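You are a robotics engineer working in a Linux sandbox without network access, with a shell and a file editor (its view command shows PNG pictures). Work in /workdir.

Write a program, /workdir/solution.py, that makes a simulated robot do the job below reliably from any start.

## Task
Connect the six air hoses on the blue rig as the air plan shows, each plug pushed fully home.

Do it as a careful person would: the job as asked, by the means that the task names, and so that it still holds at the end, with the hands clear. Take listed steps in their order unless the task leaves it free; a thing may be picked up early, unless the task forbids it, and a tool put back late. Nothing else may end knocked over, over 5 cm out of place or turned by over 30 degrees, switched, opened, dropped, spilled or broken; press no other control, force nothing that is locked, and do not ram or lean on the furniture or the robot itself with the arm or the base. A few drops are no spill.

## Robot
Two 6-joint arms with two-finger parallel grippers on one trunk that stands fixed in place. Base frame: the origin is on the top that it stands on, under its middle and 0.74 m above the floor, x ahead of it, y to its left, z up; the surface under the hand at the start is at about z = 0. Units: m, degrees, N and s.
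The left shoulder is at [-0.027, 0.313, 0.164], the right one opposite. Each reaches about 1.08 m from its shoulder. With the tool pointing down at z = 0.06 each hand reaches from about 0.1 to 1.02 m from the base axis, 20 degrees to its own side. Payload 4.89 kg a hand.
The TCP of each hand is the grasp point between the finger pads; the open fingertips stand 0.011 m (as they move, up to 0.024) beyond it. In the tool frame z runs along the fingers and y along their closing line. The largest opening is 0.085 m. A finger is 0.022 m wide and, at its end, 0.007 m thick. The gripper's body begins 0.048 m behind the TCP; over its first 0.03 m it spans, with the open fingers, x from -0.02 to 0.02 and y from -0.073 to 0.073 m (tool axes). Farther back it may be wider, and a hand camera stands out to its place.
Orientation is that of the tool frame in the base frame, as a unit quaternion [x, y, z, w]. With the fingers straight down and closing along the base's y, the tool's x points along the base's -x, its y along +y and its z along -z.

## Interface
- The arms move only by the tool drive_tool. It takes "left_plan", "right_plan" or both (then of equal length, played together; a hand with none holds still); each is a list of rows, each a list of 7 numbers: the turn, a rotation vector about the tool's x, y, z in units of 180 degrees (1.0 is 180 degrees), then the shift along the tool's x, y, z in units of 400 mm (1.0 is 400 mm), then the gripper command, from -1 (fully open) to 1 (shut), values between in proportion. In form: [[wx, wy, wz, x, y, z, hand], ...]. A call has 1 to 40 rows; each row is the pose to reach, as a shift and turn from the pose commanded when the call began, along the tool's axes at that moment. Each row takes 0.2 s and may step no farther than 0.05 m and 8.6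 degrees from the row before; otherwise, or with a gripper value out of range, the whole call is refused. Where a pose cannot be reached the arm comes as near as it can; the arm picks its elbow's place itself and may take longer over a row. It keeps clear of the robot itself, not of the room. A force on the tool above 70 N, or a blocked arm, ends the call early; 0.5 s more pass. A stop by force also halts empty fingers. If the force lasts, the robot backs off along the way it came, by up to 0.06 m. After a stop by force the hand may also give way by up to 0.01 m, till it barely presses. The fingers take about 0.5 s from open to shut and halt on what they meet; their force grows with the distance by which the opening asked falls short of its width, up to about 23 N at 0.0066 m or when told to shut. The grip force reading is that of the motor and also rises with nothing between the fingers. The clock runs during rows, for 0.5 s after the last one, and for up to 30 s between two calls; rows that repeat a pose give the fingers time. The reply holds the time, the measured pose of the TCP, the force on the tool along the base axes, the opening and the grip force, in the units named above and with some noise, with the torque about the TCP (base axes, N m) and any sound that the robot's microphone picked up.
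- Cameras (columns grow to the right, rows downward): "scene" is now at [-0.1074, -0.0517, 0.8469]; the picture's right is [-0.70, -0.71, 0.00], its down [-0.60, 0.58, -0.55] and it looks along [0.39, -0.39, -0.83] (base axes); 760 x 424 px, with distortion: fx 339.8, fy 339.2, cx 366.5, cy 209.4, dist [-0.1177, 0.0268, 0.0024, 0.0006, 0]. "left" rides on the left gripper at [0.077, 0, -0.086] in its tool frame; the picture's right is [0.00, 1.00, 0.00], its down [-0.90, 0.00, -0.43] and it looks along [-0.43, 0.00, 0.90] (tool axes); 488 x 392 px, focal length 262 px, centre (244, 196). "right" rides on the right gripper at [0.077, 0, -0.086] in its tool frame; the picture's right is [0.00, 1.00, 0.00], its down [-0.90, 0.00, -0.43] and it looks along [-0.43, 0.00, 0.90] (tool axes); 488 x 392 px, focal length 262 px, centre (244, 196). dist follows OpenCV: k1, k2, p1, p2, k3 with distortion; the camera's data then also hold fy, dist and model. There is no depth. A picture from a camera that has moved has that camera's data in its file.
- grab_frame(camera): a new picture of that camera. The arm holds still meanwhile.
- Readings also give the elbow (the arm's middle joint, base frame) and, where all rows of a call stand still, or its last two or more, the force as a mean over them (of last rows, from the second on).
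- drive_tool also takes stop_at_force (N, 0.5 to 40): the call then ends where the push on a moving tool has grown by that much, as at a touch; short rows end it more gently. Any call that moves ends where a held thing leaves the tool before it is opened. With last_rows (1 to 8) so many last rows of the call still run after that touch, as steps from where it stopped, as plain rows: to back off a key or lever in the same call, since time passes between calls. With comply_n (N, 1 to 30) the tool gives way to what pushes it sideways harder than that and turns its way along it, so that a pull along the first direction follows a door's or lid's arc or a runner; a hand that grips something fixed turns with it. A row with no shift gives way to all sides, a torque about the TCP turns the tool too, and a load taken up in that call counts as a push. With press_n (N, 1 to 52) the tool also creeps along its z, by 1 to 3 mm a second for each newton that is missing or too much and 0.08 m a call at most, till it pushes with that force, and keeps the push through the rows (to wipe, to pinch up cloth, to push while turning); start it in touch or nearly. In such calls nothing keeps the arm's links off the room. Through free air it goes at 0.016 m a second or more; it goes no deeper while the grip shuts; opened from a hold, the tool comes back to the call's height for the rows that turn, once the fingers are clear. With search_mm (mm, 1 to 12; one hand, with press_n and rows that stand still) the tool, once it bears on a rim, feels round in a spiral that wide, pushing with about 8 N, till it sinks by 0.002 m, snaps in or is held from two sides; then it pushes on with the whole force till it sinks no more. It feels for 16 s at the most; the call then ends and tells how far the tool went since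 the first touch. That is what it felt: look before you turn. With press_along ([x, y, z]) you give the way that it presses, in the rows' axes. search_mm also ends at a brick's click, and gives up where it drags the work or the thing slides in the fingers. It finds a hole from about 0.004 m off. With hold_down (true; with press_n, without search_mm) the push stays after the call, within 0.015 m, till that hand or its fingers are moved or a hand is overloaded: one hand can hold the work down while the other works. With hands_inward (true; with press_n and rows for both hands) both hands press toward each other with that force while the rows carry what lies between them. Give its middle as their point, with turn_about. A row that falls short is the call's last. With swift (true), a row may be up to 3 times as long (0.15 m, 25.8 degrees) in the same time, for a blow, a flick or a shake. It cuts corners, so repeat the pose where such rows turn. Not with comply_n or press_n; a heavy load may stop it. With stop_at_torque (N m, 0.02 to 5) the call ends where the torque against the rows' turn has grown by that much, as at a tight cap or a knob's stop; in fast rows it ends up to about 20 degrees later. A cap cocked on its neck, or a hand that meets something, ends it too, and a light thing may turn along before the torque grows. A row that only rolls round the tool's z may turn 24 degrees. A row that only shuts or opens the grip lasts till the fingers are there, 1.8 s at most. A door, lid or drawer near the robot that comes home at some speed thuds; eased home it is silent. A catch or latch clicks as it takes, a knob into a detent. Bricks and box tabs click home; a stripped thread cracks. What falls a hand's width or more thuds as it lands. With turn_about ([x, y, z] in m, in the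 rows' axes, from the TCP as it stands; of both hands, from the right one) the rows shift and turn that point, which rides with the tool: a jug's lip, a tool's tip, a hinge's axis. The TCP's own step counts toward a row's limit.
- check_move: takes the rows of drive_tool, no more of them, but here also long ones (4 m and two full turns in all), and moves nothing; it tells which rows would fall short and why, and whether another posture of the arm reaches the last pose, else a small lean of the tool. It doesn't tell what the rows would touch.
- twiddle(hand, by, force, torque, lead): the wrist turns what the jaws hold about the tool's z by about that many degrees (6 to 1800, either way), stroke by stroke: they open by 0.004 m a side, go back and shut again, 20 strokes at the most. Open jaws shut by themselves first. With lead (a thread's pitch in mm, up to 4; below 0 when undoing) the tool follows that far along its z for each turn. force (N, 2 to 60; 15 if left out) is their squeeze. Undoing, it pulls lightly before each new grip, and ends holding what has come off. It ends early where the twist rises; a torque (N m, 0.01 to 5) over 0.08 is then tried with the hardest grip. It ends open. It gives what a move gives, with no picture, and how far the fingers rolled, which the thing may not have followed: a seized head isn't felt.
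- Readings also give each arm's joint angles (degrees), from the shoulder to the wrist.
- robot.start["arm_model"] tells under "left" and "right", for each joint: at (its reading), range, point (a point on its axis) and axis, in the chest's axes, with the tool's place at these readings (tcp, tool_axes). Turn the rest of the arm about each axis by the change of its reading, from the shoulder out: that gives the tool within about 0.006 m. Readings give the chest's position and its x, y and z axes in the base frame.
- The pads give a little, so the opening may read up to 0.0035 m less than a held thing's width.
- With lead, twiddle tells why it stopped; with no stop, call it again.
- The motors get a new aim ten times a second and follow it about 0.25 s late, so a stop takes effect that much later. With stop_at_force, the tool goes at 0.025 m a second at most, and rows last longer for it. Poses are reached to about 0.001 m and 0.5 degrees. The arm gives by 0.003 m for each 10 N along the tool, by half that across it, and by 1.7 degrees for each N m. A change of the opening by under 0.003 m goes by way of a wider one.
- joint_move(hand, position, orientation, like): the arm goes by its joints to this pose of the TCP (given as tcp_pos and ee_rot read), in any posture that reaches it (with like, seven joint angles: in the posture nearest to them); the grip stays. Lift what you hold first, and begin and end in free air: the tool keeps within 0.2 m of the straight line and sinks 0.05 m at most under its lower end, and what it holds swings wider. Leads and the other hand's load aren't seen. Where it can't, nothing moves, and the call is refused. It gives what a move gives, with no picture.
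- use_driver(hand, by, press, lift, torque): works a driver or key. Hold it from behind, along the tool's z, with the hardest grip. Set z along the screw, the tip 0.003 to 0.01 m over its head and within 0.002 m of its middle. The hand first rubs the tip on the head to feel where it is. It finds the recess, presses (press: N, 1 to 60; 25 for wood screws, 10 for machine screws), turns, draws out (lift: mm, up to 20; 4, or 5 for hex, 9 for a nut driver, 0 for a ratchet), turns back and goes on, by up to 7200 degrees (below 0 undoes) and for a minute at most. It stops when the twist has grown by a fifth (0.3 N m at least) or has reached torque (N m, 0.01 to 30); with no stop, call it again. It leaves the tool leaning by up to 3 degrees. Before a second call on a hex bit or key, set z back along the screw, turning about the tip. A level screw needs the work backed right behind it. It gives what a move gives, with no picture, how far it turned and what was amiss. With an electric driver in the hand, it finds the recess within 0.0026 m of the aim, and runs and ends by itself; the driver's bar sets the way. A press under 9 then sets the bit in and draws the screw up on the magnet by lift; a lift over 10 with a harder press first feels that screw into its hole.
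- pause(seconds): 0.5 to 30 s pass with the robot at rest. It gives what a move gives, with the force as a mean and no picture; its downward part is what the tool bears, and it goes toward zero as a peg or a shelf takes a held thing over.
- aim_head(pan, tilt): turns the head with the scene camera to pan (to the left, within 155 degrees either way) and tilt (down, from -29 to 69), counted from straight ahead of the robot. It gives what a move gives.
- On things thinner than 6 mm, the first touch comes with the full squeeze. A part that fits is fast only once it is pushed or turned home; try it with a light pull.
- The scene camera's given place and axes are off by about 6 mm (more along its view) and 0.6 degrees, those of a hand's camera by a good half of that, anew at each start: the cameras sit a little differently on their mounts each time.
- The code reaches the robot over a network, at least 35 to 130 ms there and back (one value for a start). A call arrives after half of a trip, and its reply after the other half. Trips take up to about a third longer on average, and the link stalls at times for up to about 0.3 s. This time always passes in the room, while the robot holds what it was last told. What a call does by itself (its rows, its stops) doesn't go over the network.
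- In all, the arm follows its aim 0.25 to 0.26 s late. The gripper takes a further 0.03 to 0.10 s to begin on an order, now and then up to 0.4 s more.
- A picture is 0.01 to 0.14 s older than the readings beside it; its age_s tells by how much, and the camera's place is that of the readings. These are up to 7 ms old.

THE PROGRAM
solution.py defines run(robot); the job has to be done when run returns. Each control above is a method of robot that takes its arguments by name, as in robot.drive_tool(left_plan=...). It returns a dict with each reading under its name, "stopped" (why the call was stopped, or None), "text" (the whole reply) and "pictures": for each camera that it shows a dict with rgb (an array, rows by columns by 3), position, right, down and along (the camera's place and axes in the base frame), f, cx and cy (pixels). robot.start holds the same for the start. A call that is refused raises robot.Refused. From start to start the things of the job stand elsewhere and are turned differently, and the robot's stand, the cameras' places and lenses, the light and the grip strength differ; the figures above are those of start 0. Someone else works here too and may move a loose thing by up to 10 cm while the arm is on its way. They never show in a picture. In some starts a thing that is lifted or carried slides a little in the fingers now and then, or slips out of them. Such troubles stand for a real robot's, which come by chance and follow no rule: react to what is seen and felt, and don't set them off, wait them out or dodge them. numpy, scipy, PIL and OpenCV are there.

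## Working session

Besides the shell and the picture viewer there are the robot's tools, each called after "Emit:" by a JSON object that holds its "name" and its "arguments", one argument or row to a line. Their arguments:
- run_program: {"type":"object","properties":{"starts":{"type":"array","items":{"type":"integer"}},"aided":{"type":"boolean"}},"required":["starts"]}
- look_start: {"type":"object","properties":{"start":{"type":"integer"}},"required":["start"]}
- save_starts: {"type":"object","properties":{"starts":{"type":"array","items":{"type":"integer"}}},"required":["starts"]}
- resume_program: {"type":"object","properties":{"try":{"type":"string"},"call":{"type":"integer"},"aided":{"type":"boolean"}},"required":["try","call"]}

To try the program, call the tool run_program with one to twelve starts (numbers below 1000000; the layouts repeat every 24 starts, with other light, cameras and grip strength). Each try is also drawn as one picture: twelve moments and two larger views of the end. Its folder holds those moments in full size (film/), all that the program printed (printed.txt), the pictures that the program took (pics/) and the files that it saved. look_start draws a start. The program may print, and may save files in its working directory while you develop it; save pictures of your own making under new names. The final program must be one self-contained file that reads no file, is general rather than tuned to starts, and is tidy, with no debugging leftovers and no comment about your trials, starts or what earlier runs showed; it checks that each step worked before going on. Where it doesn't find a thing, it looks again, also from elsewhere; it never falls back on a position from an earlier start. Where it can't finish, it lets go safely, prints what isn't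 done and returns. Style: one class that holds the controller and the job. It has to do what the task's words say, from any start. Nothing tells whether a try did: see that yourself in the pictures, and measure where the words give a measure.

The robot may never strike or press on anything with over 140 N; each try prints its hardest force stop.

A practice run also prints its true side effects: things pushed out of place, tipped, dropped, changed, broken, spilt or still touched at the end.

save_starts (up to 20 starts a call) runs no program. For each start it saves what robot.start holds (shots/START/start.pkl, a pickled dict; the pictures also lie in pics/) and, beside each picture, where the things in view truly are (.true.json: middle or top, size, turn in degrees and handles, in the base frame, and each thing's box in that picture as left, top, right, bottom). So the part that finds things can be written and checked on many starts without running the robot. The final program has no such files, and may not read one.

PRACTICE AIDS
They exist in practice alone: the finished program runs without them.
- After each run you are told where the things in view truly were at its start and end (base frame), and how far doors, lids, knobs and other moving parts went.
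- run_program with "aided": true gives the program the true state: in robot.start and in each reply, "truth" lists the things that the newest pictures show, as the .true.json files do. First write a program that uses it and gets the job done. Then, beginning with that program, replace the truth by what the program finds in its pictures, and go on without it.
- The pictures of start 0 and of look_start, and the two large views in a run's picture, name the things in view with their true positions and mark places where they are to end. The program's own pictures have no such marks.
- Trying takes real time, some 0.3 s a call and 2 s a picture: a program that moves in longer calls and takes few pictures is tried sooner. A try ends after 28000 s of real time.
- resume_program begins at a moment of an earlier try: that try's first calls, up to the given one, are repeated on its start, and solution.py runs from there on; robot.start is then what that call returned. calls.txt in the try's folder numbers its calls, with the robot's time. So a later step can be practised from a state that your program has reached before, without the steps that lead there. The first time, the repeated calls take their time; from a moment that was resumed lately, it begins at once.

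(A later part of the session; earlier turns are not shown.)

```bash
cd /workdir && cat src/b_motion.py
```

```text
class HoseJob:
    def __init__(self, robot):
        self.robot, self.state = robot, robot.start
        self.aim = {hand: self.pose(hand) for hand in HANDS}
        self.gap = {hand: FULL_GAP for hand in HANDS}
        self.mount = {camera: np.zeros(6) for camera in HANDS + ("scene",)}
        self.white = {camera: np.ones(3, np.float32) for camera in HANDS + ("scene",)}
        self.rig = None
        self.rig_fit = {}
        self.refused = {hand: [] for hand in HANDS}
        self.parking = {}
        self.seated = {}
        self.hoses = {}
        self.loose = {}
        self.lying = {}
        self.held = {}
        self.fitter = None
        self.twist = 0.0
        self.missed = []
        self.mistaken = []
        self.fit_tables = {}
        self.failures = dict.fromkeys(PLAN, 0)
        self.overview = []
        self.working = None
        self.rng = np.random.default_rng(0)

    # ------------------------------------------------------------------ the room

    def pose(self, hand):
        return np.array(self.state[hand + "_tcp_pos"]), Rotation.from_quat(self.state[hand + "_ee_rot"]).as_matrix()

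    def joints(self, hand):
        return inverse(hand, *self.aim[hand])

    def port(self, name, hand=None):
        """Where a port is, as measured with this hand's camera."""
        if hand not in self.rig_fit:
            return self.rig + PORTS[name]
        fit = self.rig_fit[hand]
        return fit[:3] + Rotation.from_rotvec(fit[3:]).apply(PORTS[name])

    def opening(self, hand):
        return max(self.gap[hand], WIDTHS["sleeve"])

    def body(self, hand):
        """An arm as it stands, as rows of x, y, z, radius."""
        _, centres, radius = arm_spheres(hand, self.joints(hand), self.opening(hand))
        return np.column_stack([centres, radius])

    def feet(self):
        """The feet of the mast and the arms, as rows of x, y, z, radius."""
        return np.vstack([MAST[:2]] + [self.body(hand)[:1] * [1, 1, 0, 1.5] for hand in HANDS])

    def seated_plugs(self, hand):
        """The plugs that are home, as rows of x, y, z, radius."""
        return np.reshape([(*self.port(name, hand) + UP * z, radius) for name in self.seated
                           for z, radius in ((0.007, 0.0075), (0.017, 0.0075), (0.028, 0.0055))], (-1, 4))

    def hose_points(self, but=None):
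        """The room that the hoses off the table and their free plugs may take up, as rows of x, y, z, radius."""
        sway = np.sin(np.linspace(0, np.pi, 31))
        hoses = [np.column_stack([hose, 0.003 + sway * (0.015 if self.connected(colour) else 0.04)])
                 for colour, hose in self.hoses.items() if colour != but]
        return np.vstack([MAST[:0]] + hoses + [(*plug.middle, plug.doubt) for colour, plug in self.loose.items() if colour != but])

    def off_rig(self, points):
        return np.min([box_distance(points - self.rig, box) for box in RIG_BOXES], 0)

    def off_card(self, points):
        x, y, z = np.moveaxis(points - self.rig, -1, 0)
        return 0.91 * box_distance(np.stack([x - 0.45 * z, y, z], -1), (0.128, 1.0, -0.33, 0.33, 0.27))

    def margins(self, hand, q, gap=None, room=0.0, other=None, but=None):
        """The arm's free distance from each kind of obstacle, in columns.

        With room, further columns ask for that much more, also from the hoses but one.
        The other arm is taken as it stands unless its joint angles are given.
        """
        flat, gap = np.reshape(q, (-1, 6)), gap or self.opening(hand)
        other = self.joints(OTHER[hand]) if other is None else other
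        out = np.full((len(flat), 16), -1.0)
        valid = np.flatnonzero(np.all((flat >= JOINT_LOW) & (flat <= JOINT_HIGH), -1))
        for rows in np.array_split(valid, len(valid) // 400 + 1) if len(valid) else []:
            part, p, r = arm_spheres(hand, flat[rows], gap)
            rel, moving, outer, links = p - self.rig, part > 0, part > 2, r + np.where(part < 4, 0.012, 0.0)
            squares, inner = np.einsum("...i,...i", p, p), part < 3
            own = squares[:, None, outer] + squares[:, inner, None] - 2 * p[:, inner] @ p[:, outer].transpose(0, 2, 1)
            own = np.sqrt(np.abs(own)) - r[inner, None]
            refused = np.reshape(self.refused[hand] + [np.full(6, 9.0)], (-1, 6))
            arm = arms_apart(hand, flat[rows], gap, other[rows] if other.ndim > 1 else other, self.opening(OTHER[hand]))
            table, rig, mast, *rest, hoses = [m.min(-1) for m in (
                (p[..., 2] - links - 0.025 * (part < 4))[:, outer],
                self.off_rig(p[:, outer]) - links[outer],
                off_spheres(p, MAST) - r - np.where(part < 4, 0.03, 0.012),
                (np.minimum(0.366 - rel[..., 0], rel[..., 1] + 0.516) - r)[:, moving],
                (box_distance(rel, (-1.5, -0.495, -0.6, -0.12, 0.92)) - r)[:, moving],
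                (self.off_card(p) - links)[:, moving],
                own[:, part[inner] < 2].min(1) - r[outer] - 0.035,
                (own[:, part[inner] == 2].min(1) - r[outer] - 0.025)[:, part[outer] > 3],
                0.2 * distances(flat[rows] * JOINT_WEIGHT, refused * JOINT_WEIGHT) - 0.025,
                off_spheres(p[:, outer], self.seated_plugs(hand)) - links[outer],
                off_spheres(p[:, outer], self.hose_points(but) if room else MAST[:0]) - r[outer])]
            out[rows] = np.column_stack([table, rig, mast, arm, *rest, table - room, rig - room, mast - room / 3,
                                         arm - room / 2, hoses - room])
        return out.reshape(np.shape(q)[:-1] + (16,))

    def clearance(self, hand, q, **options):
        return self.margins(hand, q, **options).min(-1)

    # ------------------------------------------------------------------ moving

    def route(self, start, goal, scale, margins, turns=600):
        """Fine steps from start to goal with no margin below zero, by a tree from each end; None if none is found.

        A margin that is below zero at an end may be as low near that end.
        """
        ends = np.array([start, goal]) * scale
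        slack = np.minimum(margins(ends / scale) - 0.002, 0)
        if slack.min() < -0.5:
            return None

        def edge(a, b):
            return np.linspace(a, b, int(np.abs(b - a).max() / 0.035) + 2)

        def free(steps):
            near = ramp(np.abs(steps[:, None] - ends).max(-1), 0.8, 0.25)
            return (margins(steps / scale) >= (near[..., None] * slack).min(1)).all(-1)

        path = list(ends) if free(edge(*ends)).all() else None
        trees = [[[ends[0]]], [[ends[1]]]]
        for turn in range(0 if path else turns):
            tree, far_tree = trees[turn % 2], trees[1 - turn % 2]
            target = ends[0] + (ends[1] - ends[0]) * self.rng.random() + self.rng.normal(size=len(start)) * (0.2 + turn / 300)
            branch = min(tree, key=lambda nodes: np.linalg.norm(nodes[-1] - target))
            steps = edge(branch[-1], target)[:30]
            last = np.argmin(np.append(free(steps), False)) - 2
            if last < 1:
                continue
            tree.append(branch + [steps[last]])
            far = min(far_tree, key=lambda nodes: np.linalg.norm(nodes[-1] - steps[last]))
            if free(edge(steps[last], far[-1])).all():
                path = (tree[-1] + far[::-1])[::-1 if turn % 2 else 1]
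                for _ in range(40):
                    s, t = np.sort(self.rng.uniform(0, len(path) - 1, 2))
                    a, b = [path[int(u)] + u % 1 * (path[int(u) + 1] - path[int(u)]) for u in (s, t)]
                    if int(s) < int(t) and free(edge(a, b)).all():
                        path = path[:int(s) + 1] + [a, b] + path[int(t) + 1:]
                break
        return path and np.concatenate([edge(a, b)[1:] for a, b in zip(path, path[1:])]) / scale

    def drive(self, poses, **options):
        """Sends rows of tool poses for one hand or both as one call. Returns whether the call ran to its end."""
        plans = {}
        for hand, (points, rots) in poses.items():
            p0, r0 = self.aim[hand]
            grip = np.full(len(points), np.clip(1 - 2 * self.gap[hand] / FULL_GAP, -1, 1))
            turns = Rotation.from_matrix(r0.T @ rots).as_rotvec() / np.pi
            plans[hand + "_plan"] = np.column_stack([turns, (points - p0) @ r0 / 0.4, grip]).tolist()
        self.state = self.robot.drive_tool(**plans, **options)
        short = dict(re.findall(r"(left|right) hand out of reach.*?row (\d+)", self.state["text"]))
        whole = not short and not self.state["stopped"]
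        for hand, (points, rots) in poses.items():
            if hand in short:
                row = min(int(short[hand]), len(points) - 1)
                self.refused[hand].append(np.nan_to_num(inverse(hand, points[row], rots[row])))
            self.aim[hand] = (points[-1], rots[-1]) if whole and "press_n" not in options else self.pose(hand)
        return whole

    def follow(self, steps, speed=1.0, but=None):
        """Drives one hand or both through fine steps of joint angles; by feel where hoses but one are near."""
        steps = {hand: np.vstack([self.joints(hand), q]) for hand, q in steps.items()}
        spans = 1e-9
        for hand, q in steps.items():
            points, rots = forward(hand, q)
            turns = Rotation.from_matrix(rots[:-1].transpose(0, 2, 1) @ rots[1:]).magnitude()
            spans = np.maximum(spans, np.maximum(np.linalg.norm(np.diff(points, axis=0), axis=1) / 0.04, turns / 0.14))
        marks = np.append(0, np.cumsum(spans / speed))
        at = np.append(np.linspace(0, marks[-1], int(marks[-1]) + 2)[1:], marks[-1])
        rows = {hand: make_interp_spline(marks, q, 1)(at) for hand, q in steps.items()}
        near = np.any([self.margins(hand, q, room=0.03, but=but)[:, -1] < 0 for hand, q in rows.items()], 0)
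        near = minimum_filter1d(maximum_filter1d(near, 7, mode="nearest"), 5, mode="nearest")
        cuts = np.r_[0, np.flatnonzero(np.diff(near)) + 1, len(at)]
        return all(self.drive({hand: forward(hand, q[k:min(k + 40, end)]) for hand, q in rows.items()},
                              **({"stop_at_force": 10} if near[k] else {}))
                   for start, end in zip(cuts, cuts[1:]) for k in range(start, end, 40))

    def way_out(self, hand, q, room):
        """Steps that draw the hand back along its fingers till it has this much room, as far as that helps."""
        p, rot = forward(hand, q)
        steps = inverse(hand, p - np.arange(0, 0.13, 0.01)[:, None] * rot[:, 2], rot[None])
        margins = self.margins(hand, steps, room=room)
        useful = (margins[:-1].min(-1) < 0) & (margins[1:] > np.minimum(margins[:-1] - 0.001, 0.002)).all(-1)
        useful &= np.abs(np.diff(steps, axis=0)).max(-1) < 0.3
        return np.vstack([q, steps[1:np.argmin(np.append(useful, False)) + 1]])

    def go(self, hand, goal, room=0.03):
        """Takes the empty hand to these joint angles on a path that keeps clear of everything."""
        for share in (1, 1, 0.5, 0.2, 0.2):
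            leave, arrive = self.way_out(hand, self.joints(hand), room), self.way_out(hand, goal, room)[::-1]
            steps = self.route(leave[-1], arrive[0], JOINT_WEIGHT, lambda q: self.margins(hand, q, room=room * share))
            if steps is None:
                continue
            if self.follow({hand: np.vstack([leave, steps, arrive])}):
                return
            if self.state["stopped"]:
                raise Failed("the %s arm was stopped: %s" % (hand, self.state["stopped"]))
        raise Failed("no free way for the %s arm" % hand)

    def line(self, hand, p=None, rot=None, gap=None, step=0.03, hold=1, **options):
        """A straight move, or with no pose a change of the opening alone."""
        p0, r0 = self.aim[hand]
        p, rot = p0 if p is None else p, r0 if rot is None else rot
        if gap is not None:
            self.gap[hand] = gap
        turn = Rotation.from_matrix(r0.T @ rot).as_rotvec()
        count = max(1, int(np.ceil(max(np.linalg.norm(p - p0) / step, np.linalg.norm(turn) / np.radians(6)))))
        t = np.minimum(np.arange(1, count + hold + 1) / count, 1)[:, None]
        return self.drive({hand: (p0 + t * (p - p0), r0 @ Rotation.from_rotvec(t * turn).as_matrix())}, **options)

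    def choose_parking(self):
        """For each arm, a raised posture out of the other one's way."""
        q = np.radians([[pan, lift, elbow, lift + elbow + tilt, swing, 0] for pan in range(-120, 31, 10)
                        for lift, elbow in ((-10, 60), (0, 40), (-20, 60)) for tilt in (0, 45) for swing in (90, 130)])
        for hand in HANDS:
            lane = np.linspace(self.body(OTHER[hand])[0, :3], self.rig, 8) * LEVEL + UP * 0.45
            part, centres, radius = arm_spheres(hand, q, FULL_GAP)
            away = (distances(centres, lane).min(-1) - radius)[:, part > 2].min(-1)
            merit = np.minimum(away, 0.42) + 5 * np.minimum(self.clearance(hand, q, other=self.parking.get(OTHER[hand])), 0.025)
            self.parking[hand] = q[np.argmax(merit - 0.01 * np.abs(q - np.radians([0, -10, 60, 50, 90, 0])).sum(-1))]

    def park(self, hand):
        if np.abs(self.parking[hand] - self.joints(hand)).max() > 0.05:
            self.go(hand, self.parking[hand])

    # ------------------------------------------------------------------ looking

    def view_of(self, camera, picture):
        u, _, vt = np.linalg.svd(np.array([picture["right"], picture["down"], picture["along"]], float))
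        lens = np.array([[picture["f"], 0, picture["cx"] - 0.5], [0, picture.get("fy", picture["f"]), picture["cy"] - 0.5],
                         [0, 0, 1]])
        view = SimpleNamespace(camera=camera, rgb=picture["rgb"], given=(np.array(picture["position"], float), u @ vt),
                               lens=lens, dist=np.array(picture.get("dist", np.zeros(5)), float), maps={})
        self.place(view, self.mount[camera])
        spheres = np.vstack([self.body(hand) for hand in HANDS] + [MAST])
        offset, radius = spheres[:, :3] - view.pos, spheres[:, 3] * 1.15 + 0.001
        distance = np.linalg.norm(offset, axis=1)
        outside = distance > radius + (0.1 if camera == "scene" else 0.012)
        height, width = view.rgb.shape[:2]
        pixels = np.stack(np.meshgrid(np.arange(1.5, width, 4), np.arange(1.5, height, 4)), -1)
        sight = rays(view, pixels)
        hidden = (sight @ offset[outside].T > np.sqrt(distance[outside] ** 2 - radius[outside] ** 2)).any(-1)
        view.clear = cv2.resize(1 - hidden.astype(np.float32), (width, height))
        if self.rig is not None:
            view.range = cv2.resize(box_range(view.pos - self.rig, sight, RIG_BOXES).astype(np.float32), (width, height))
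        return view

    @staticmethod
    def place(view, mount):
        pos, rot = view.given
        view.pos, view.rot = pos + mount[:3] @ rot, Rotation.from_rotvec(mount[3:]).as_matrix() @ rot

    def look(self, camera):
        return self.view_of(camera, self.robot.grab_frame(camera=camera)["pictures"][camera])

    def look_at(self, hand, targets, ranges, elevations, cost=None, room=0.03):
        """Takes a picture of some points from a free vantage: near, unhidden and low in cost(way back, camera axes)."""
        targets = np.atleast_2d(targets)
        azimuth, elevation, roll, distance = np.reshape(
            np.meshgrid(np.arange(0, 360, 20), np.radians(elevations), np.arange(0, 360, 45), ranges), (4, -1))
        back = heading(azimuth) * np.cos(elevation)[:, None] + UP * np.sin(elevation)[:, None]
        eye = targets.mean(0) + back * distance[:, None]
        axes = frame(-back, heading(azimuth + 90)) @ frame(UP, heading(roll))
        rot = axes @ Rotation.from_rotvec([0, CAMERA_TILT - (0.17 if self.gap[hand] < 0.05 else 0.04), 0]).as_matrix()
        q = inverse(hand, eye - rot @ CAMERA_AT, rot)
        total = 0.2 * np.abs((q - self.joints(hand)) * JOINT_WEIGHT).max(-1) + 4 * (distance - ranges[0])
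        total = total + (cost(back, axes) if cost else 0)
        total[~np.all((q >= JOINT_LOW) & (q <= JOINT_HIGH), -1)] = np.inf
        order = np.argsort(total)[:np.isfinite(total).sum()]
        fixed = np.vstack([self.body(OTHER[hand]), MAST, self.seated_plugs(hand)])
        for k in range(0, len(order), 400):
            free = order[k:k + 400][self.clearance(hand, q[order[k:k + 400]], room=room) > 0.004]
            if len(free) == 0:
                continue
            part, own, radius = arm_spheres(hand, q[free], self.opening(hand))
            centres = np.concatenate([own, np.tile(fixed[:, :3], (len(free), 1, 1))], 1) - eye[free, None]
            radius, length = np.append(radius, fixed[:, 3]), np.linalg.norm(centres, axis=-1)[:, None]
            sight = targets - eye[free, None]
            along = unit(sight) @ centres.transpose(0, 2, 1)
            hidden = ((along > 0.03) & (length ** 2 - along ** 2 < (1.2 * radius) ** 2)).any(-1)
            local = sight @ axes[free]
            hidden |= (np.abs(local[..., :2]) > local[..., 2:] * (0.55, 0.8)).any(-1)
            hidden |= box_range(eye[free, None] - self.rig, unit(sight), BLOCKS) < np.linalg.norm(sight, axis=-1) - 0.005
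            self.go(hand, q[free[np.argmin(total[free] + 6 * hidden.mean(-1))]], room)
            return self.look(hand)
        return None

    # ------------------------------------------------------------------ the rig

    def find_rig(self):
        """Finds the blue plate with its white blocks; the head looks round if the first pictures don't show it."""
        x, y = np.mgrid[-0.2:0.95:0.005, -1.1:1.1:0.005]
        grid = np.stack([*np.mgrid[-32:33, -34:35] * 0.005, np.full((65, 69), -1.0)], -1)
        plate = (box_distance(grid, PLATE) < -0.002) & np.all([box_distance(grid, b) > 0.004 for b in RIG_BOXES[1:]], 0)
        layers = [(PLATE[4], plate - 0.7 * (box_distance(grid, PLATE) > 0.003))]
        layers += [(block[4], -1.0 * (box_distance(grid, block) < -0.003)) for block in BLOCKS]
        views = [self.view_of(camera, picture) for camera, picture in self.state["pictures"].items()]
        score = np.zeros(x.shape)
        for pan in (0, -50, 50, None):
            for view in views:
                rgb = cv2.GaussianBlur(view.rgb.astype(np.float32), (0, 0), 0.7) + 6
                blue = ramp(np.log(rgb[..., 2] / rgb[..., 0]), 0.2, 0.5) * view.clear
                for z, kernel in layers:
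                    seen = sample(blue, project(view, np.stack([x, y, 0 * x + z], -1)))
                    score += cv2.filter2D(seen, -1, kernel / plate.sum(), borderType=cv2.BORDER_CONSTANT)
            if score.max() > 0.22:
                self.rig = np.array([x.flat[score.argmax()], y.flat[score.argmax()], 0.0])
                return
            if pan is not None:
                self.state = self.robot.aim_head(pan=pan, tilt=55)
                views = [self.look("scene")]
        raise Failed("the rig was not found")

    def port_scores(self, view, reach):
        """For each port, how well a blue ring fits at each half millimetre round its expected place."""
        rgb = view.rgb.astype(np.float32) + 8
        blue = np.log(rgb[..., 2] / rgb[..., 0])
        radius = np.hypot(*np.mgrid[-24:25, -24:25]) * 0.0005
        ring = ((radius > 0.0046) & (radius < 0.0078)) - 0.4 * ((radius >= 0.0078) & (radius < 0.0098))
        ring = cv2.GaussianBlur(ring.astype(np.float32), (0, 0), 1.2)
        n = 24 + round(reach / 0.0005)
        grid = np.stack([*np.mgrid[-n:n + 1, -n:n + 1] * 0.0005, np.zeros((2 * n + 1, 2 * n + 1))], -1)
        return {name: cv2.matchTemplate(sample(blue, project(view, self.port(name, view.camera) + grid)), ring,
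                                        cv2.TM_CCOEFF_NORMED) for name in PORTS}

    def spot_ports(self, view, reach):
        """The pixel positions of the ports that a picture shows clearly."""
        found = {}
        for name, score in self.port_scores(view, reach).items():
            i, j = np.unravel_index(score.argmax(), score.shape)
            if score[i, j] > 0.8 and 0 < min(i, j) and max(i, j) < len(score) - 1:
                shift = [k - len(score) // 2 + 0.5 * (a - c) / (a - 2 * b + c)
                         for k, (a, b, c) in ((i, score[i - 1:i + 2, j]), (j, score[i, j - 1:j + 2]))]
                found[name] = project(view, self.port(name, view.camera) + np.append(shift, 0) * 0.0005)
        return found

    def calibrate(self, hand):
        """Measures the rig's pose and the seat of this hand's camera from pictures of the ports."""
        views = []

        def novelty(back, axes):
            likeness = [(axes[..., 0] @ -v.rot[1]) * 0.5 + 2 * back @ -v.rot[2] for v in views]
            return np.max(likeness, 0) if views else -2 * back[:, 2]

        def errors(x):
            self.rig_fit[hand] = x[:6]
            out = [x[2:3] / 0.01, x[3:5] / 0.01, x[6:9] / 0.03, x[9:] / 0.05]
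            for view, found in zip(views, spots):
                self.place(view, x[6:])
                out += [project(view, self.port(name, hand)) - pixel for name, pixel in found.items()]
            return np.concatenate(out)

        x = np.r_[self.rig, np.zeros(9)]
        for _ in range(7):
            view = self.look_at(hand, [self.port(name) for name in PORTS], (0.3, 0.37), (50, 65, 85), novelty, 0.06)
            if view is None:
                break
            if not views:
                total = sum(cv2.dilate(s, np.ones((5, 5))) for s in self.port_scores(view, 0.035).values())
                x[:2] += (np.array(np.unravel_index(total.argmax(), total.shape)) - len(total) // 2) * 0.0005
                self.rig_fit[hand] = x[:6]
            views.append(view)
            spots = [self.spot_ports(v, 0.012) for v in views]
            x = least_squares(errors, x, loss="soft_l1", f_scale=0.3, x_scale="jac").x
            spread = np.median(np.abs(errors(x)))
            self.rig, self.mount[hand] = np.append(x[:2], 0), x[6:]
            if sum(len(found) >= 6 for found in spots) >= 4 and spread < 0.4:
                self.balance(hand, views)
                return views
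        self.rig_fit.pop(hand, None)
        self.mount[hand] = np.zeros(6)
        return []

    def balance(self, camera, views):
        """Takes the camera's white from the tops of the blocks."""
        spots = np.array([self.port(name, camera) + (0.003, side, 0) for name in PORTS for side in (-0.014, 0.014)])
        seen = np.vstack([sample(view.rgb * (view.clear[..., None] > 0.9), project(view, spots)) for view in views])
        seen = seen[(seen.max(1) < 245) & (seen.min(1) > 30)].astype(np.float32)
        if len(seen):
            self.white[camera] = np.median(seen / seen[:, 1:2], 0)
```

```bash
cd /workdir && cat src/d_plan.py
```

```text
    # ------------------------------------------------------------------ choosing a grasp

    def arches(self, but=None):
        """The hoses off the table but one, as rows of x, y, z and how much it matters to push them."""
        stiffness = 1 + np.linspace(-1, 1, 31) ** 4
        return [np.column_stack([hose, stiffness * (1 if self.connected(colour) else 3)])
                for colour, hose in self.hoses.items() if colour != but]

    def strewn(self, plug):
        """The loose hoses round something that is to be gripped, in the form of arches."""
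        points = np.vstack([np.zeros((0, 3))] + [hose.outline[::2] for hose in self.lying.values()])
        aside = np.linalg.norm(cross(points - plug.middle, plug.along), axis=1)
        distance = np.linalg.norm(points - plug.middle, axis=1)
        points = points[(distance < 0.18) & ((aside > 0.005) | (distance > 0.06))]
        return [np.column_stack([points, np.full(len(points), 3)])] if len(points) else []

    @staticmethod
    def brushing(hand, q, hoses):
        """For rows of joint angles, a cost for how deeply the hand would push into these hoses."""
        part, centres, radius = arm_spheres(hand, q, GRASP_GAP)
        centres, reach = centres[..., part > 2, :], np.float32(radius[part > 2, None] + 0.007)
        depths = [(reach - distances(centres, hose[:, :3])).max((-2, -3)) * hose[:, 3] for hose in hoses]
        return 30 * sum(depth.max(-1, initial=0) for depth in depths)

    def pose_costs(self, hand, points, rots, hoses, other=None):
        """For rows of poses that the hand passes through: how tight they are; infinite where one isn't possible.

        The other arm counts as parked unless its joint angles are given.
        """
        q = inverse(hand, points, rots)
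        fingertips = points[..., 2] + finger_reach(GRASP_GAP) * rots[..., 2, 2] - 0.012 * np.abs(rots[..., 2, 1])
        usable = ((q >= JOINT_LOW) & (q <= JOINT_HIGH)).all((-1, -2)) & (np.abs(np.diff(q, axis=-2)).max((-1, -2)) < 1)
        usable &= ((fingertips > 0) & (rots[..., 2, 2] < 0.3)).all(-1)
        q, out = q[usable], np.full(usable.shape, np.inf)
        if not usable.any():
            return out
        margins = self.margins(hand, q, GRASP_GAP, other=self.parking[OTHER[hand]] if other is None else other).min(-2)
        cost = 0.5 * ramp(margins[..., 2:9].min(-1), 0.025, 0) + 0.5 * ramp(np.abs(np.sin(q[..., 4])).min(-1), 0.55, 0.3)
        cost += 0.5 * ramp(np.minimum(q - JOINT_LOW, JOINT_HIGH - q).min((-1, -2)), 0.15, 0)
        cost += 0.4 * ramp(margins[..., [1, 10]].min(-1), 0.004, 0)
        free = margins.min(-1) >= 0
        cost[free] += self.brushing(hand, q[free], hoses)
        out[usable] = np.where(free, cost, np.inf)
        return out

    def ground(self, points):
        """The height of the rig or the table under these points."""
        return np.max([box[4] * (box_distance((points - self.rig) * LEVEL - UP, box) < 0) for box in RIG_BOXES], 0)

    def grasps(self, hand, plug, part, hoses, other=None):
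        """The ways in which a hand can go in to grip this part of a plug."""
        spot = plug.middle - 0.035 * (part == "hose") * plug.along
        height = spot[2] - self.ground(spot)
        depths = (0.012, 0.007) if height > 0.015 else (np.clip(height - 0.001, 0.002, 0.006),)
        grips = [(*grip_pose(part, *grip, depth), 0.3 * (depth < depths[0])) for grip in GRIPS[part] for depth in depths]
        at, axes, shallow = map(np.array, zip(*grips))
        frames = frame(plug.along, UP + [1e-3, 0, 0]) @ frame(UP, heading(np.arange(0, 360, 15)))
        way_in = at[:, None] - np.array([[0], [0.035], [LEAD_IN]]) * axes[:, None, :, 2]
        points, rots = plug.shoulder + way_in @ frames.transpose(0, 2, 1)[:, None], frames[:, None] @ axes
        costs = self.pose_costs(hand, points, rots[:, :, None], hoses, other) + shallow
        q = inverse(hand, points[:, :, 0], rots)
        return [SimpleNamespace(cost=costs[i, k], hand=hand, plug=plug, part=part, frame=frames[i], at=at[k], axes=axes[k],
                                q=q[i, k], ready=part != "hose") for i, k in np.argwhere(np.isfinite(costs))]

    def fit_table(self, hand, port, at, axes, second):
        """For each azimuth, the cost of pushing a plug held like this into a port, and the joint angles on the way."""
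        key = (hand, port, second, len(self.refused[hand]), *self.seated, at.tobytes(), axes.tobytes())
        if key not in self.fit_tables:
            home, upright = self.port(port, hand), plug_frame(AZIMUTHS)
            way = at - np.vstack([np.outer(DESCENT, UP), np.outer([0.03, LEAD_IN], axes[:, 2])])
            poses = home + way @ upright.transpose(0, 2, 1), (upright @ axes)[:, None]
            hoses = self.arches(next(colour for colour in PLAN if port in PLAN[colour]))
            hoses += [np.column_stack([hose_curve(self.port(twin_port(port)), -UP, home, -UP), np.ones(31)])] * second
            costs = self.pose_costs(hand, *poses, hoses) + 0.2 * abs(axes[2, 2] - 0.7)
            self.fit_tables[key] = costs, np.nan_to_num(inverse(hand, *poses))
        return self.fit_tables[key]

    def least_fit(self, hand, port, second, grip=None):
        """The least cost of pushing a plug into a port, with this grip or with the best one."""
        grips = [(grip.at, grip.axes)] if grip else [grip_pose("sleeve", *way, 0.007) for way in GRIPS["sleeve"]]
        return min(np.sort(self.fit_table(hand, port, at, axes, second)[0])[:2].mean() for at, axes in grips)

    def fitting_cost(self, hand, colour, grip=None):
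        """The least cost of fitting the free plugs of a hose with this hand, the next of them with this grip."""
        return min(self.least_fit(hand, ports[0], len(ports) == 1, grip) + sum(self.least_fit(hand, port, True) for port in ports[1:])
                   for ports in permutations(self.free_ports(colour)))

    def clutter(self, option, views):
        """How much of other hoses and plugs shows where the fingers would come down."""
        tips = option.at[2] + finger_reach(GRASP_GAP) * option.axes[2, 2]
        beside = option.plug.shoulder + np.array([(-0.003, y, tips + z) for y in (-0.02, -0.016, -0.012, 0.012, 0.016, 0.02)
                                                  for z in np.arange(-0.015, 0.016, 0.003)]) @ option.frame.T
        shares = [np.max([sample(self.tint(view, colour), project(view, beside)) for colour in PLAN], 0).mean()
                  for view in views if visible(view, beside).mean() > 0.9]
        return min(shares, default=0.05)

    def misses(self, option):
        """How often a grasp like this one has failed."""
        return sum(old.hand == option.hand and np.linalg.norm(old.plug.middle - option.plug.middle) < 0.012
                   and old.frame[:, 0] @ option.frame[:, 0] > 0.8 for old in self.missed)

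    def handles(self, hose):
        """Places along a lying hose, each as the plug that would be gripped there by its hose."""
        found = []
        for k in range(3, len(hose.line) - 3, 2):
            point, along = hose.line[k], hose.ways[k] * (1 if 2 * k > len(hose.line) else -1)
            if point[2] < 0.009:
                point, along = point * LEVEL + WIDTHS["hose"] / 2 * UP, unit(along * LEVEL)
            tail = HOSE_LENGTH * max(k / len(hose.line), 1 - k / len(hose.line))
            if hose.seen[k] > 0.4:
                found.append(plug_at(hose.plugs[0].colour, point + 0.047 * along, along, 0.8 * hose.seen[k], tail=tail))
        return found

    def choose_pick(self, hands, colour, views):
        """The best way to pick up a hose, or the free end of one; it also settles which hand is to fit the plugs."""
        plugs = [self.loose[colour]] if colour in self.loose else self.lying[colour].plugs
        ideal = {hand: min(self.fitting_cost(hand, colour), 9) for hand in self.rig_fit}
        for parts in (("sleeve", "stem"), ("sleeve", "stem", "hose")):
            options = []
            for hand, part in product(hands, parts):
                fitter = {"sleeve": hand, "stem": OTHER[hand], "hose": min(ideal, key=ideal.get)}[part]
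                if ideal.get(fitter, 9) > min(ideal.values()) + 3:
                    continue
                for plug in plugs + (self.handles(self.lying[colour]) if part == "hose" and colour in self.lying else []):
                    for option in self.grasps(hand, plug, part, self.arches() + self.strewn(plug)):
                        option.fitter, later = fitter, ideal[fitter] + {"sleeve": PASSING, "stem": 0.2, "hose": 2 * PASSING}[part]
                        if part == "sleeve":
                            option.ready = self.fitting_cost(hand, colour, option) < later
                            later = min(later, self.fitting_cost(hand, colour, option))
                        option.cost += later + self.stem_cost(option) + 1 - plug.score + 1.2 * self.misses(option)
                        options.append(option)
            options = sorted(options, key=lambda option: option.cost)[:30]
            for option in options if colour in self.lying else []:
                option.cost += 8 * self.clutter(option, views)
            options.sort(key=lambda option: option.cost)
            best = next((option for option in options if self.lifting(option, option.q) is not None), None)
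            if best and best.cost < min(ideal.values()) + 2 * PASSING:
                break
        return best

    @staticmethod
    def stem_cost(option):
        """How much a grip on the stem is in the way of the hand that is to take the sleeve."""
        return (option.part == "stem") * (0.3 * (option.axes[2, 0] < 0) + 0.5 * max(option.axes[2, 2], 0))

    def catches(self, hand, plug, other, twist):
        """The ways for the empty hand to take the plug that the other one offers at these joint angles, best first."""
        colour, half = plug.colour, len(self.free_ports(plug.colour)) == 1
        hose = np.column_stack([self.hose_to(plug, other), np.full(31, 3)])
        options = self.grasps(hand, plug, "sleeve" if hand == self.fitter else "stem", self.arches(colour) + [hose], other)
        for option in options:
            option.cost += self.stem_cost(option) + self.misses(option) + 0.02 * np.abs(option.q - self.joints(hand)).max() ** 2
            option.cost += self.fitting_cost(hand, colour, option) if hand == self.fitter else 0
        options = sorted([option for option in options if np.isfinite(option.cost)], key=lambda option: option.cost)[:25]
        for option in options if half and hand == self.fitter else []:
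            option.cost += self.finishes(option, option.q, twist)[0].min() - self.fitting_cost(hand, colour, option)
        return sorted(options, key=lambda option: option.cost)

    # ------------------------------------------------------------------ choosing where to carry a plug

    def free_ports(self, colour):
        return [name for name in PLAN[colour] if name not in self.seated]

    def connected(self, colour):
        return not self.free_ports(colour)

    def home(self, colour):
        """The plugs of a hose that are home, each as its shoulder and axes."""
        return [(self.port(name), plug_frame(0)) for name in PLAN[colour] if name in self.seated]

    @staticmethod
    def held_pose(hold, q):
        """The shoulder and axes of a held plug at these joint angles."""
        p, rot = forward(hold.hand, q)
        axes = rot @ hold.axes.T
        return p - axes @ hold.at, axes

    def offered(self, hold, q):
        """The plug that a hand offers to the other: the one it holds if the first is home, else the one that hangs."""
        (shoulder, axes), plug = self.held_pose(hold, q), hold.plug
        if self.home(plug.colour):
            return plug_at(plug.colour, shoulder, axes[:, 2], doubt=0.025)
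        return plug_at(plug.colour, hanging_from(shoulder, axes[:, 2], plug.tail), -UP, doubt=0.09)

    def hose_to(self, plug, q=None):
        """The curve of a hose from its plug that is home, or else is held at these joint angles, to this one."""
        ends = self.home(plug.colour) or [self.held_pose(hold, self.joints(hand) if q is None else q)
                                          for hand, hold in self.held.items()]
        return hose_curve(ends[0][0], ends[0][1][:, 2], plug.shoulder, plug.along)

    def strain(self, moves):
        """For holds with rows of joint angles along the first axis: the length of hose needed, and the twist gained."""
        ends = self.home(moves[0][0].plug.colour) + [self.held_pose(hold, q) for hold, q in moves]
        if len(ends) < 2:
            return np.zeros(moves[0][1].shape[:-1]), np.zeros(moves[0][1].shape[1:-1])
        length, angle = hose_strain(*ends)
        return length + HOSE_LENGTH - min(hold.plug.tail for hold, _ in moves), wrap(np.diff(angle, axis=0)).sum(0)

    def move_costs(self, moves, twist, weight):
        """For holds with their joint angles and goals: the cost of going there straight, and the hose's twist then."""
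        t = np.linspace(0, 1, 17).reshape((-1,) + (1,) * moves[0][2].ndim)
        length, gained = self.strain([(hold, q + t * (goals - q)) for hold, q, goals in moves])
        travel = sum(np.abs((goals - q) * JOINT_WEIGHT).max(-1) ** 2 for _, q, goals in moves)
        return 0.04 * travel + weight * (twist + gained) ** 2 + ramp(length.max(0), 0.28, 0.4), twist + gained

    def finishes(self, hold, q, twist):
        """For each azimuth, the cost of fitting a hose's second plug from these joint angles, and where to go for it."""
        costs, way = self.fit_table(hold.hand, *self.free_ports(hold.plug.colour), hold.at, hold.axes, True)
        return costs + self.move_costs([(hold, q, way[:, 0])], twist, 0.15)[0], way[:, 0]

    def poises(self, hold, shoulders, frames, other=None):
        """Of these poses for a held plug, the possible ones: their joint angles and costs."""
        points, rots = shoulders + frames @ hold.at, frames @ hold.axes
        way = points[:, None] - np.array([[0], [LEAD_IN]]) * rots[:, None, :, 2]
        costs = self.pose_costs(hold.hand, way, rots[:, None], self.arches(hold.plug.colour), other)
        q, costs = inverse(hold.hand, points, rots)[np.isfinite(costs)], costs[np.isfinite(costs)]
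        solid, soft = self.load_margins(hold, q, False)
        return q[solid > 0.02], (costs + 1.5 * ramp(soft, 0.05, 0))[solid > 0.02]

    def waiting_places(self, hold, port):
        """Where a hand can hold its plug while the other plug of the hose goes down into a port."""
        bearing, out, height, swing, pitch, roll = self.rng.uniform((0, 0.06, 0.13, -70, 0, 0), (360, 0.24, 0.3, 70, 100, 360),
                                                                    (9000, 6)).T
        shoulders = self.port(port) * LEVEL + out[:, None] * heading(bearing) + height[:, None] * UP
        frames = plug_frame(bearing + swing, pitch, roll)
        needed = [hose_strain((self.port(port) + rise * UP, plug_frame(0)), (shoulders, frames))[0] for rise in (0, DESCENT[0])]
        keep = np.max(needed, 0) < hold.plug.tail - 0.045
        return self.poises(hold, shoulders[keep], frames[keep])

    def showing_places(self, hold):
        """Where a hand can hold its plug so that the other one hangs in the open between the arms."""
        low, high = (0.25, -0.25, 0.2, 0, 85, 0), (self.rig[0] + 0.2, 0.25, 0.42, 360, 150, 360)
        samples = self.rng.uniform(low, high, (6000, 6))
        tips, frames = samples[:, :3] - STEM[1] * UP, plug_frame(*samples[:, 3:].T)
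        keep = np.min([self.off_rig(tips), self.off_card(tips), off_spheres(tips, self.hose_points(hold.plug.colour)),
                       off_spheres(tips, MAST) - 0.08], 0) > 0.12
        return self.poises(hold, (samples[:, :3] - hanging_from(0, frames[..., 2], hold.plug.tail))[keep], frames[keep])

    def meetings(self, hold):
        """Goals for a hand at which the other one can take the plug that it offers, best first."""
        hand, seats = hold.hand, [name for name in PLAN[hold.plug.colour] if name in self.seated]
        q, costs = self.waiting_places(hold, *seats) if seats else self.showing_places(hold)
        travel, twists = self.move_costs([(hold, self.joints(hand), q)], self.twist, 0.03)
        costs, found = costs + travel, []
        for k in np.argsort(costs + self.rng.uniform(0, 0.6, len(q)))[:40]:
            options = self.catches(OTHER[hand], self.offered(hold, q[k]), q[k], twists[k])
            if options:
                found.append((costs[k] + np.mean([option.cost for option in options[:3]]) + 1 / len(options), {hand: q[k]}))
            if len(found) == 16:
                break
        return sorted(found, key=lambda entry: entry[0])

    def pairings(self):
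        """Goals for both hands, one over a port and the other waiting near it, each with that port; best first."""
        hold, helper = self.held[self.fitter], self.held[OTHER[self.fitter]]
        hand, now, found = hold.hand, self.joints(helper.hand), []
        for port in PLAN[hold.plug.colour]:
            costs, way = self.fit_table(hand, port, hold.at, hold.axes, False)
            if np.isinf(costs).all():
                continue
            costs = costs + min(self.least_fit(hand, twin_port(port), True), 9)
            q, waiting = self.waiting_places(helper, port)
            keep = np.argsort(waiting + 0.04 * np.abs((q - now) * JOINT_WEIGHT).max(-1) ** 2)[:300]
            q, waiting = q[keep], waiting[keep]
            bearings = unit((self.held_pose(helper, q)[0] - self.port(port)) * LEVEL)
            for k in np.argsort(costs)[:min(14, np.isfinite(costs).sum())] if len(q) else []:
                apart = arms_apart(hand, way[k, [0, 3, 5], None], GRASP_GAP, q, GRASP_GAP).min(0)
                moves = [(hold, self.joints(hand), way[k, :1]), (helper, now, q)]
                total = costs[k] + waiting + self.move_costs(moves, self.twist, 0.05)[0] + ramp(apart, 0.05, 0)
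                total += ramp(bearings @ heading(AZIMUTHS[k]), 0.1, 0.9) + 99 * (apart < 0.003)
                if total.min() < 99:
                    found.append((total.min(), {hand: way[k, 0], helper.hand: q[total.argmin()]}, port))
        return sorted(found, key=lambda entry: entry[0])

    def partings(self, hold):
        """Goals for both hands at which this plug is held where it would hang from the other anyway, best first."""
        keeper, found = self.held[OTHER[hold.hand]], []
        q, costs = self.showing_places(keeper)
        costs = costs + 0.04 * np.abs((q - self.joints(keeper.hand)) * JOINT_WEIGHT).max(-1) ** 2
        for k in np.argsort(costs)[:16]:
            shoulder, axes = self.held_pose(keeper, q[k])
            frames = plug_frame(*self.rng.uniform(0, (360, 45, 360), (150, 3)).T)
            own, total = self.poises(hold, hanging_from(shoulder, axes[:, 2], hold.plug.tail) + 0.015 * UP, frames, q[k])
            if len(own):
                moves = [(hold, self.joints(hold.hand), own), (keeper, self.joints(keeper.hand), q[k, None])]
                total += costs[k] + self.move_costs(moves, self.twist, 0.05)[0]
                found.append((total.min(), {hold.hand: own[total.argmin()], keeper.hand: q[k]}))
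        return sorted(found, key=lambda entry: entry[0])

    # ------------------------------------------------------------------ carrying

    def load_margins(self, hold, q, hanging):
        """The free distance of a held plug, and of one that hangs from it, from solid things and from other hoses."""
        shoulder, axes = self.held_pose(hold, q)
        load, width = [shoulder + t * axes[..., 2] for t in (-0.01, 0.012, 0.028)], [0.008] * 3
        if hanging:
            far = hanging_from(shoulder, axes[..., 2], hold.plug.tail) - STEM[1] * UP
            load, width = load + [shoulder + t * (far - shoulder) for t in (0.5, 0.75, 1)], width + [0.04] * 3
        load = np.stack(load, -2)
        fixed = np.vstack([self.seated_plugs(hold.hand), MAST] + [self.body(hand)[:4] for hand in HANDS]
                          + [self.body(hand) for hand in HANDS if hand not in self.held])
        solid = np.min([self.off_rig(load), self.off_card(load), load[..., 2], off_spheres(load, fixed)], 0)
        return (solid - width).min(-1), (off_spheres(load, self.hose_points(hold.plug.colour)) - width).min(-1)

    def carry_margins(self, steps, room):
        """The margins of the arms that hold a hose, of its plugs, and of its length, for rows of their joint angles."""
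        moves = [(self.held[hand], q) for hand, q in steps.items()]
        hanging = len(self.free_ports(moves[0][0].plug.colour)) > len(moves)
        columns = [HOSE_LENGTH - 0.025 - self.strain(moves)[0]]
        for hold, q in moves:
            solid, soft = self.load_margins(hold, q, hanging)
            columns += [self.margins(hold.hand, q, room=room, other=steps.get(OTHER[hold.hand]), but=hold.plug.colour),
                        solid, soft if room else solid]
        return np.column_stack(columns)

    def lifting(self, hold, q):
        """Steps that raise a plug from these joint angles till it, or one that hangs from it, is clear; None if none do."""
        hand, (shoulder, _), (p, rot) = hold.hand, self.held_pose(hold, q), forward(hold.hand, q)
        outward = unit((p - self.body(hand)[0, :3]) * LEVEL)
        heights = (0.118, 0.105, shoulder[2] + 0.01) if self.home(hold.plug.colour) else (0.32, 0.22, 0.13, 0.05)
        for height, out in product(heights, (0, 0.07, -0.1)):
            rise = height - shoulder[2]
            if rise < 0.009:
                return q[None]
            steps = inverse(hand, p + np.linspace(0.008 * UP, rise * (UP + 3 * out * outward), 20), rot[None])
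            free = self.clearance(hand, steps, gap=WIDTHS["sleeve"], other=self.parking[OTHER[hand]])
            if free.min() > -0.002 and np.abs(np.diff(steps, axis=0)).max() < 0.5:
                return steps
        return None

    def plan_carry(self, entries):
        """The first of these goals to which there is a way that doesn't wind the hose up, and the steps of that way."""
        for room, turns, count in ((0.015, 120, 3), (0.003, 200, 5), (0.0, 300, 8)):
            for entry in entries[:count]:
                hands = list(entry[1])

                def parted(q):
                    return {hand: q[:, 6 * k:6 * k + 6] for k, hand in enumerate(hands)}

                start, goal = np.concatenate([self.joints(hand) for hand in hands]), np.concatenate(list(entry[1].values()))
                steps = self.route(start, goal, np.tile(JOINT_WEIGHT, len(hands)), lambda q: self.carry_margins(parted(q), room), turns)
                if steps is not None:
                    twist = self.twist + self.strain([(self.held[hand], q) for hand, q in parted(steps).items()])[1]
                    if abs(twist) < max(4.2, abs(self.twist)) or not room:
                        return entry, parted(steps), twist
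        raise Failed("no way to carry the hose on")
```

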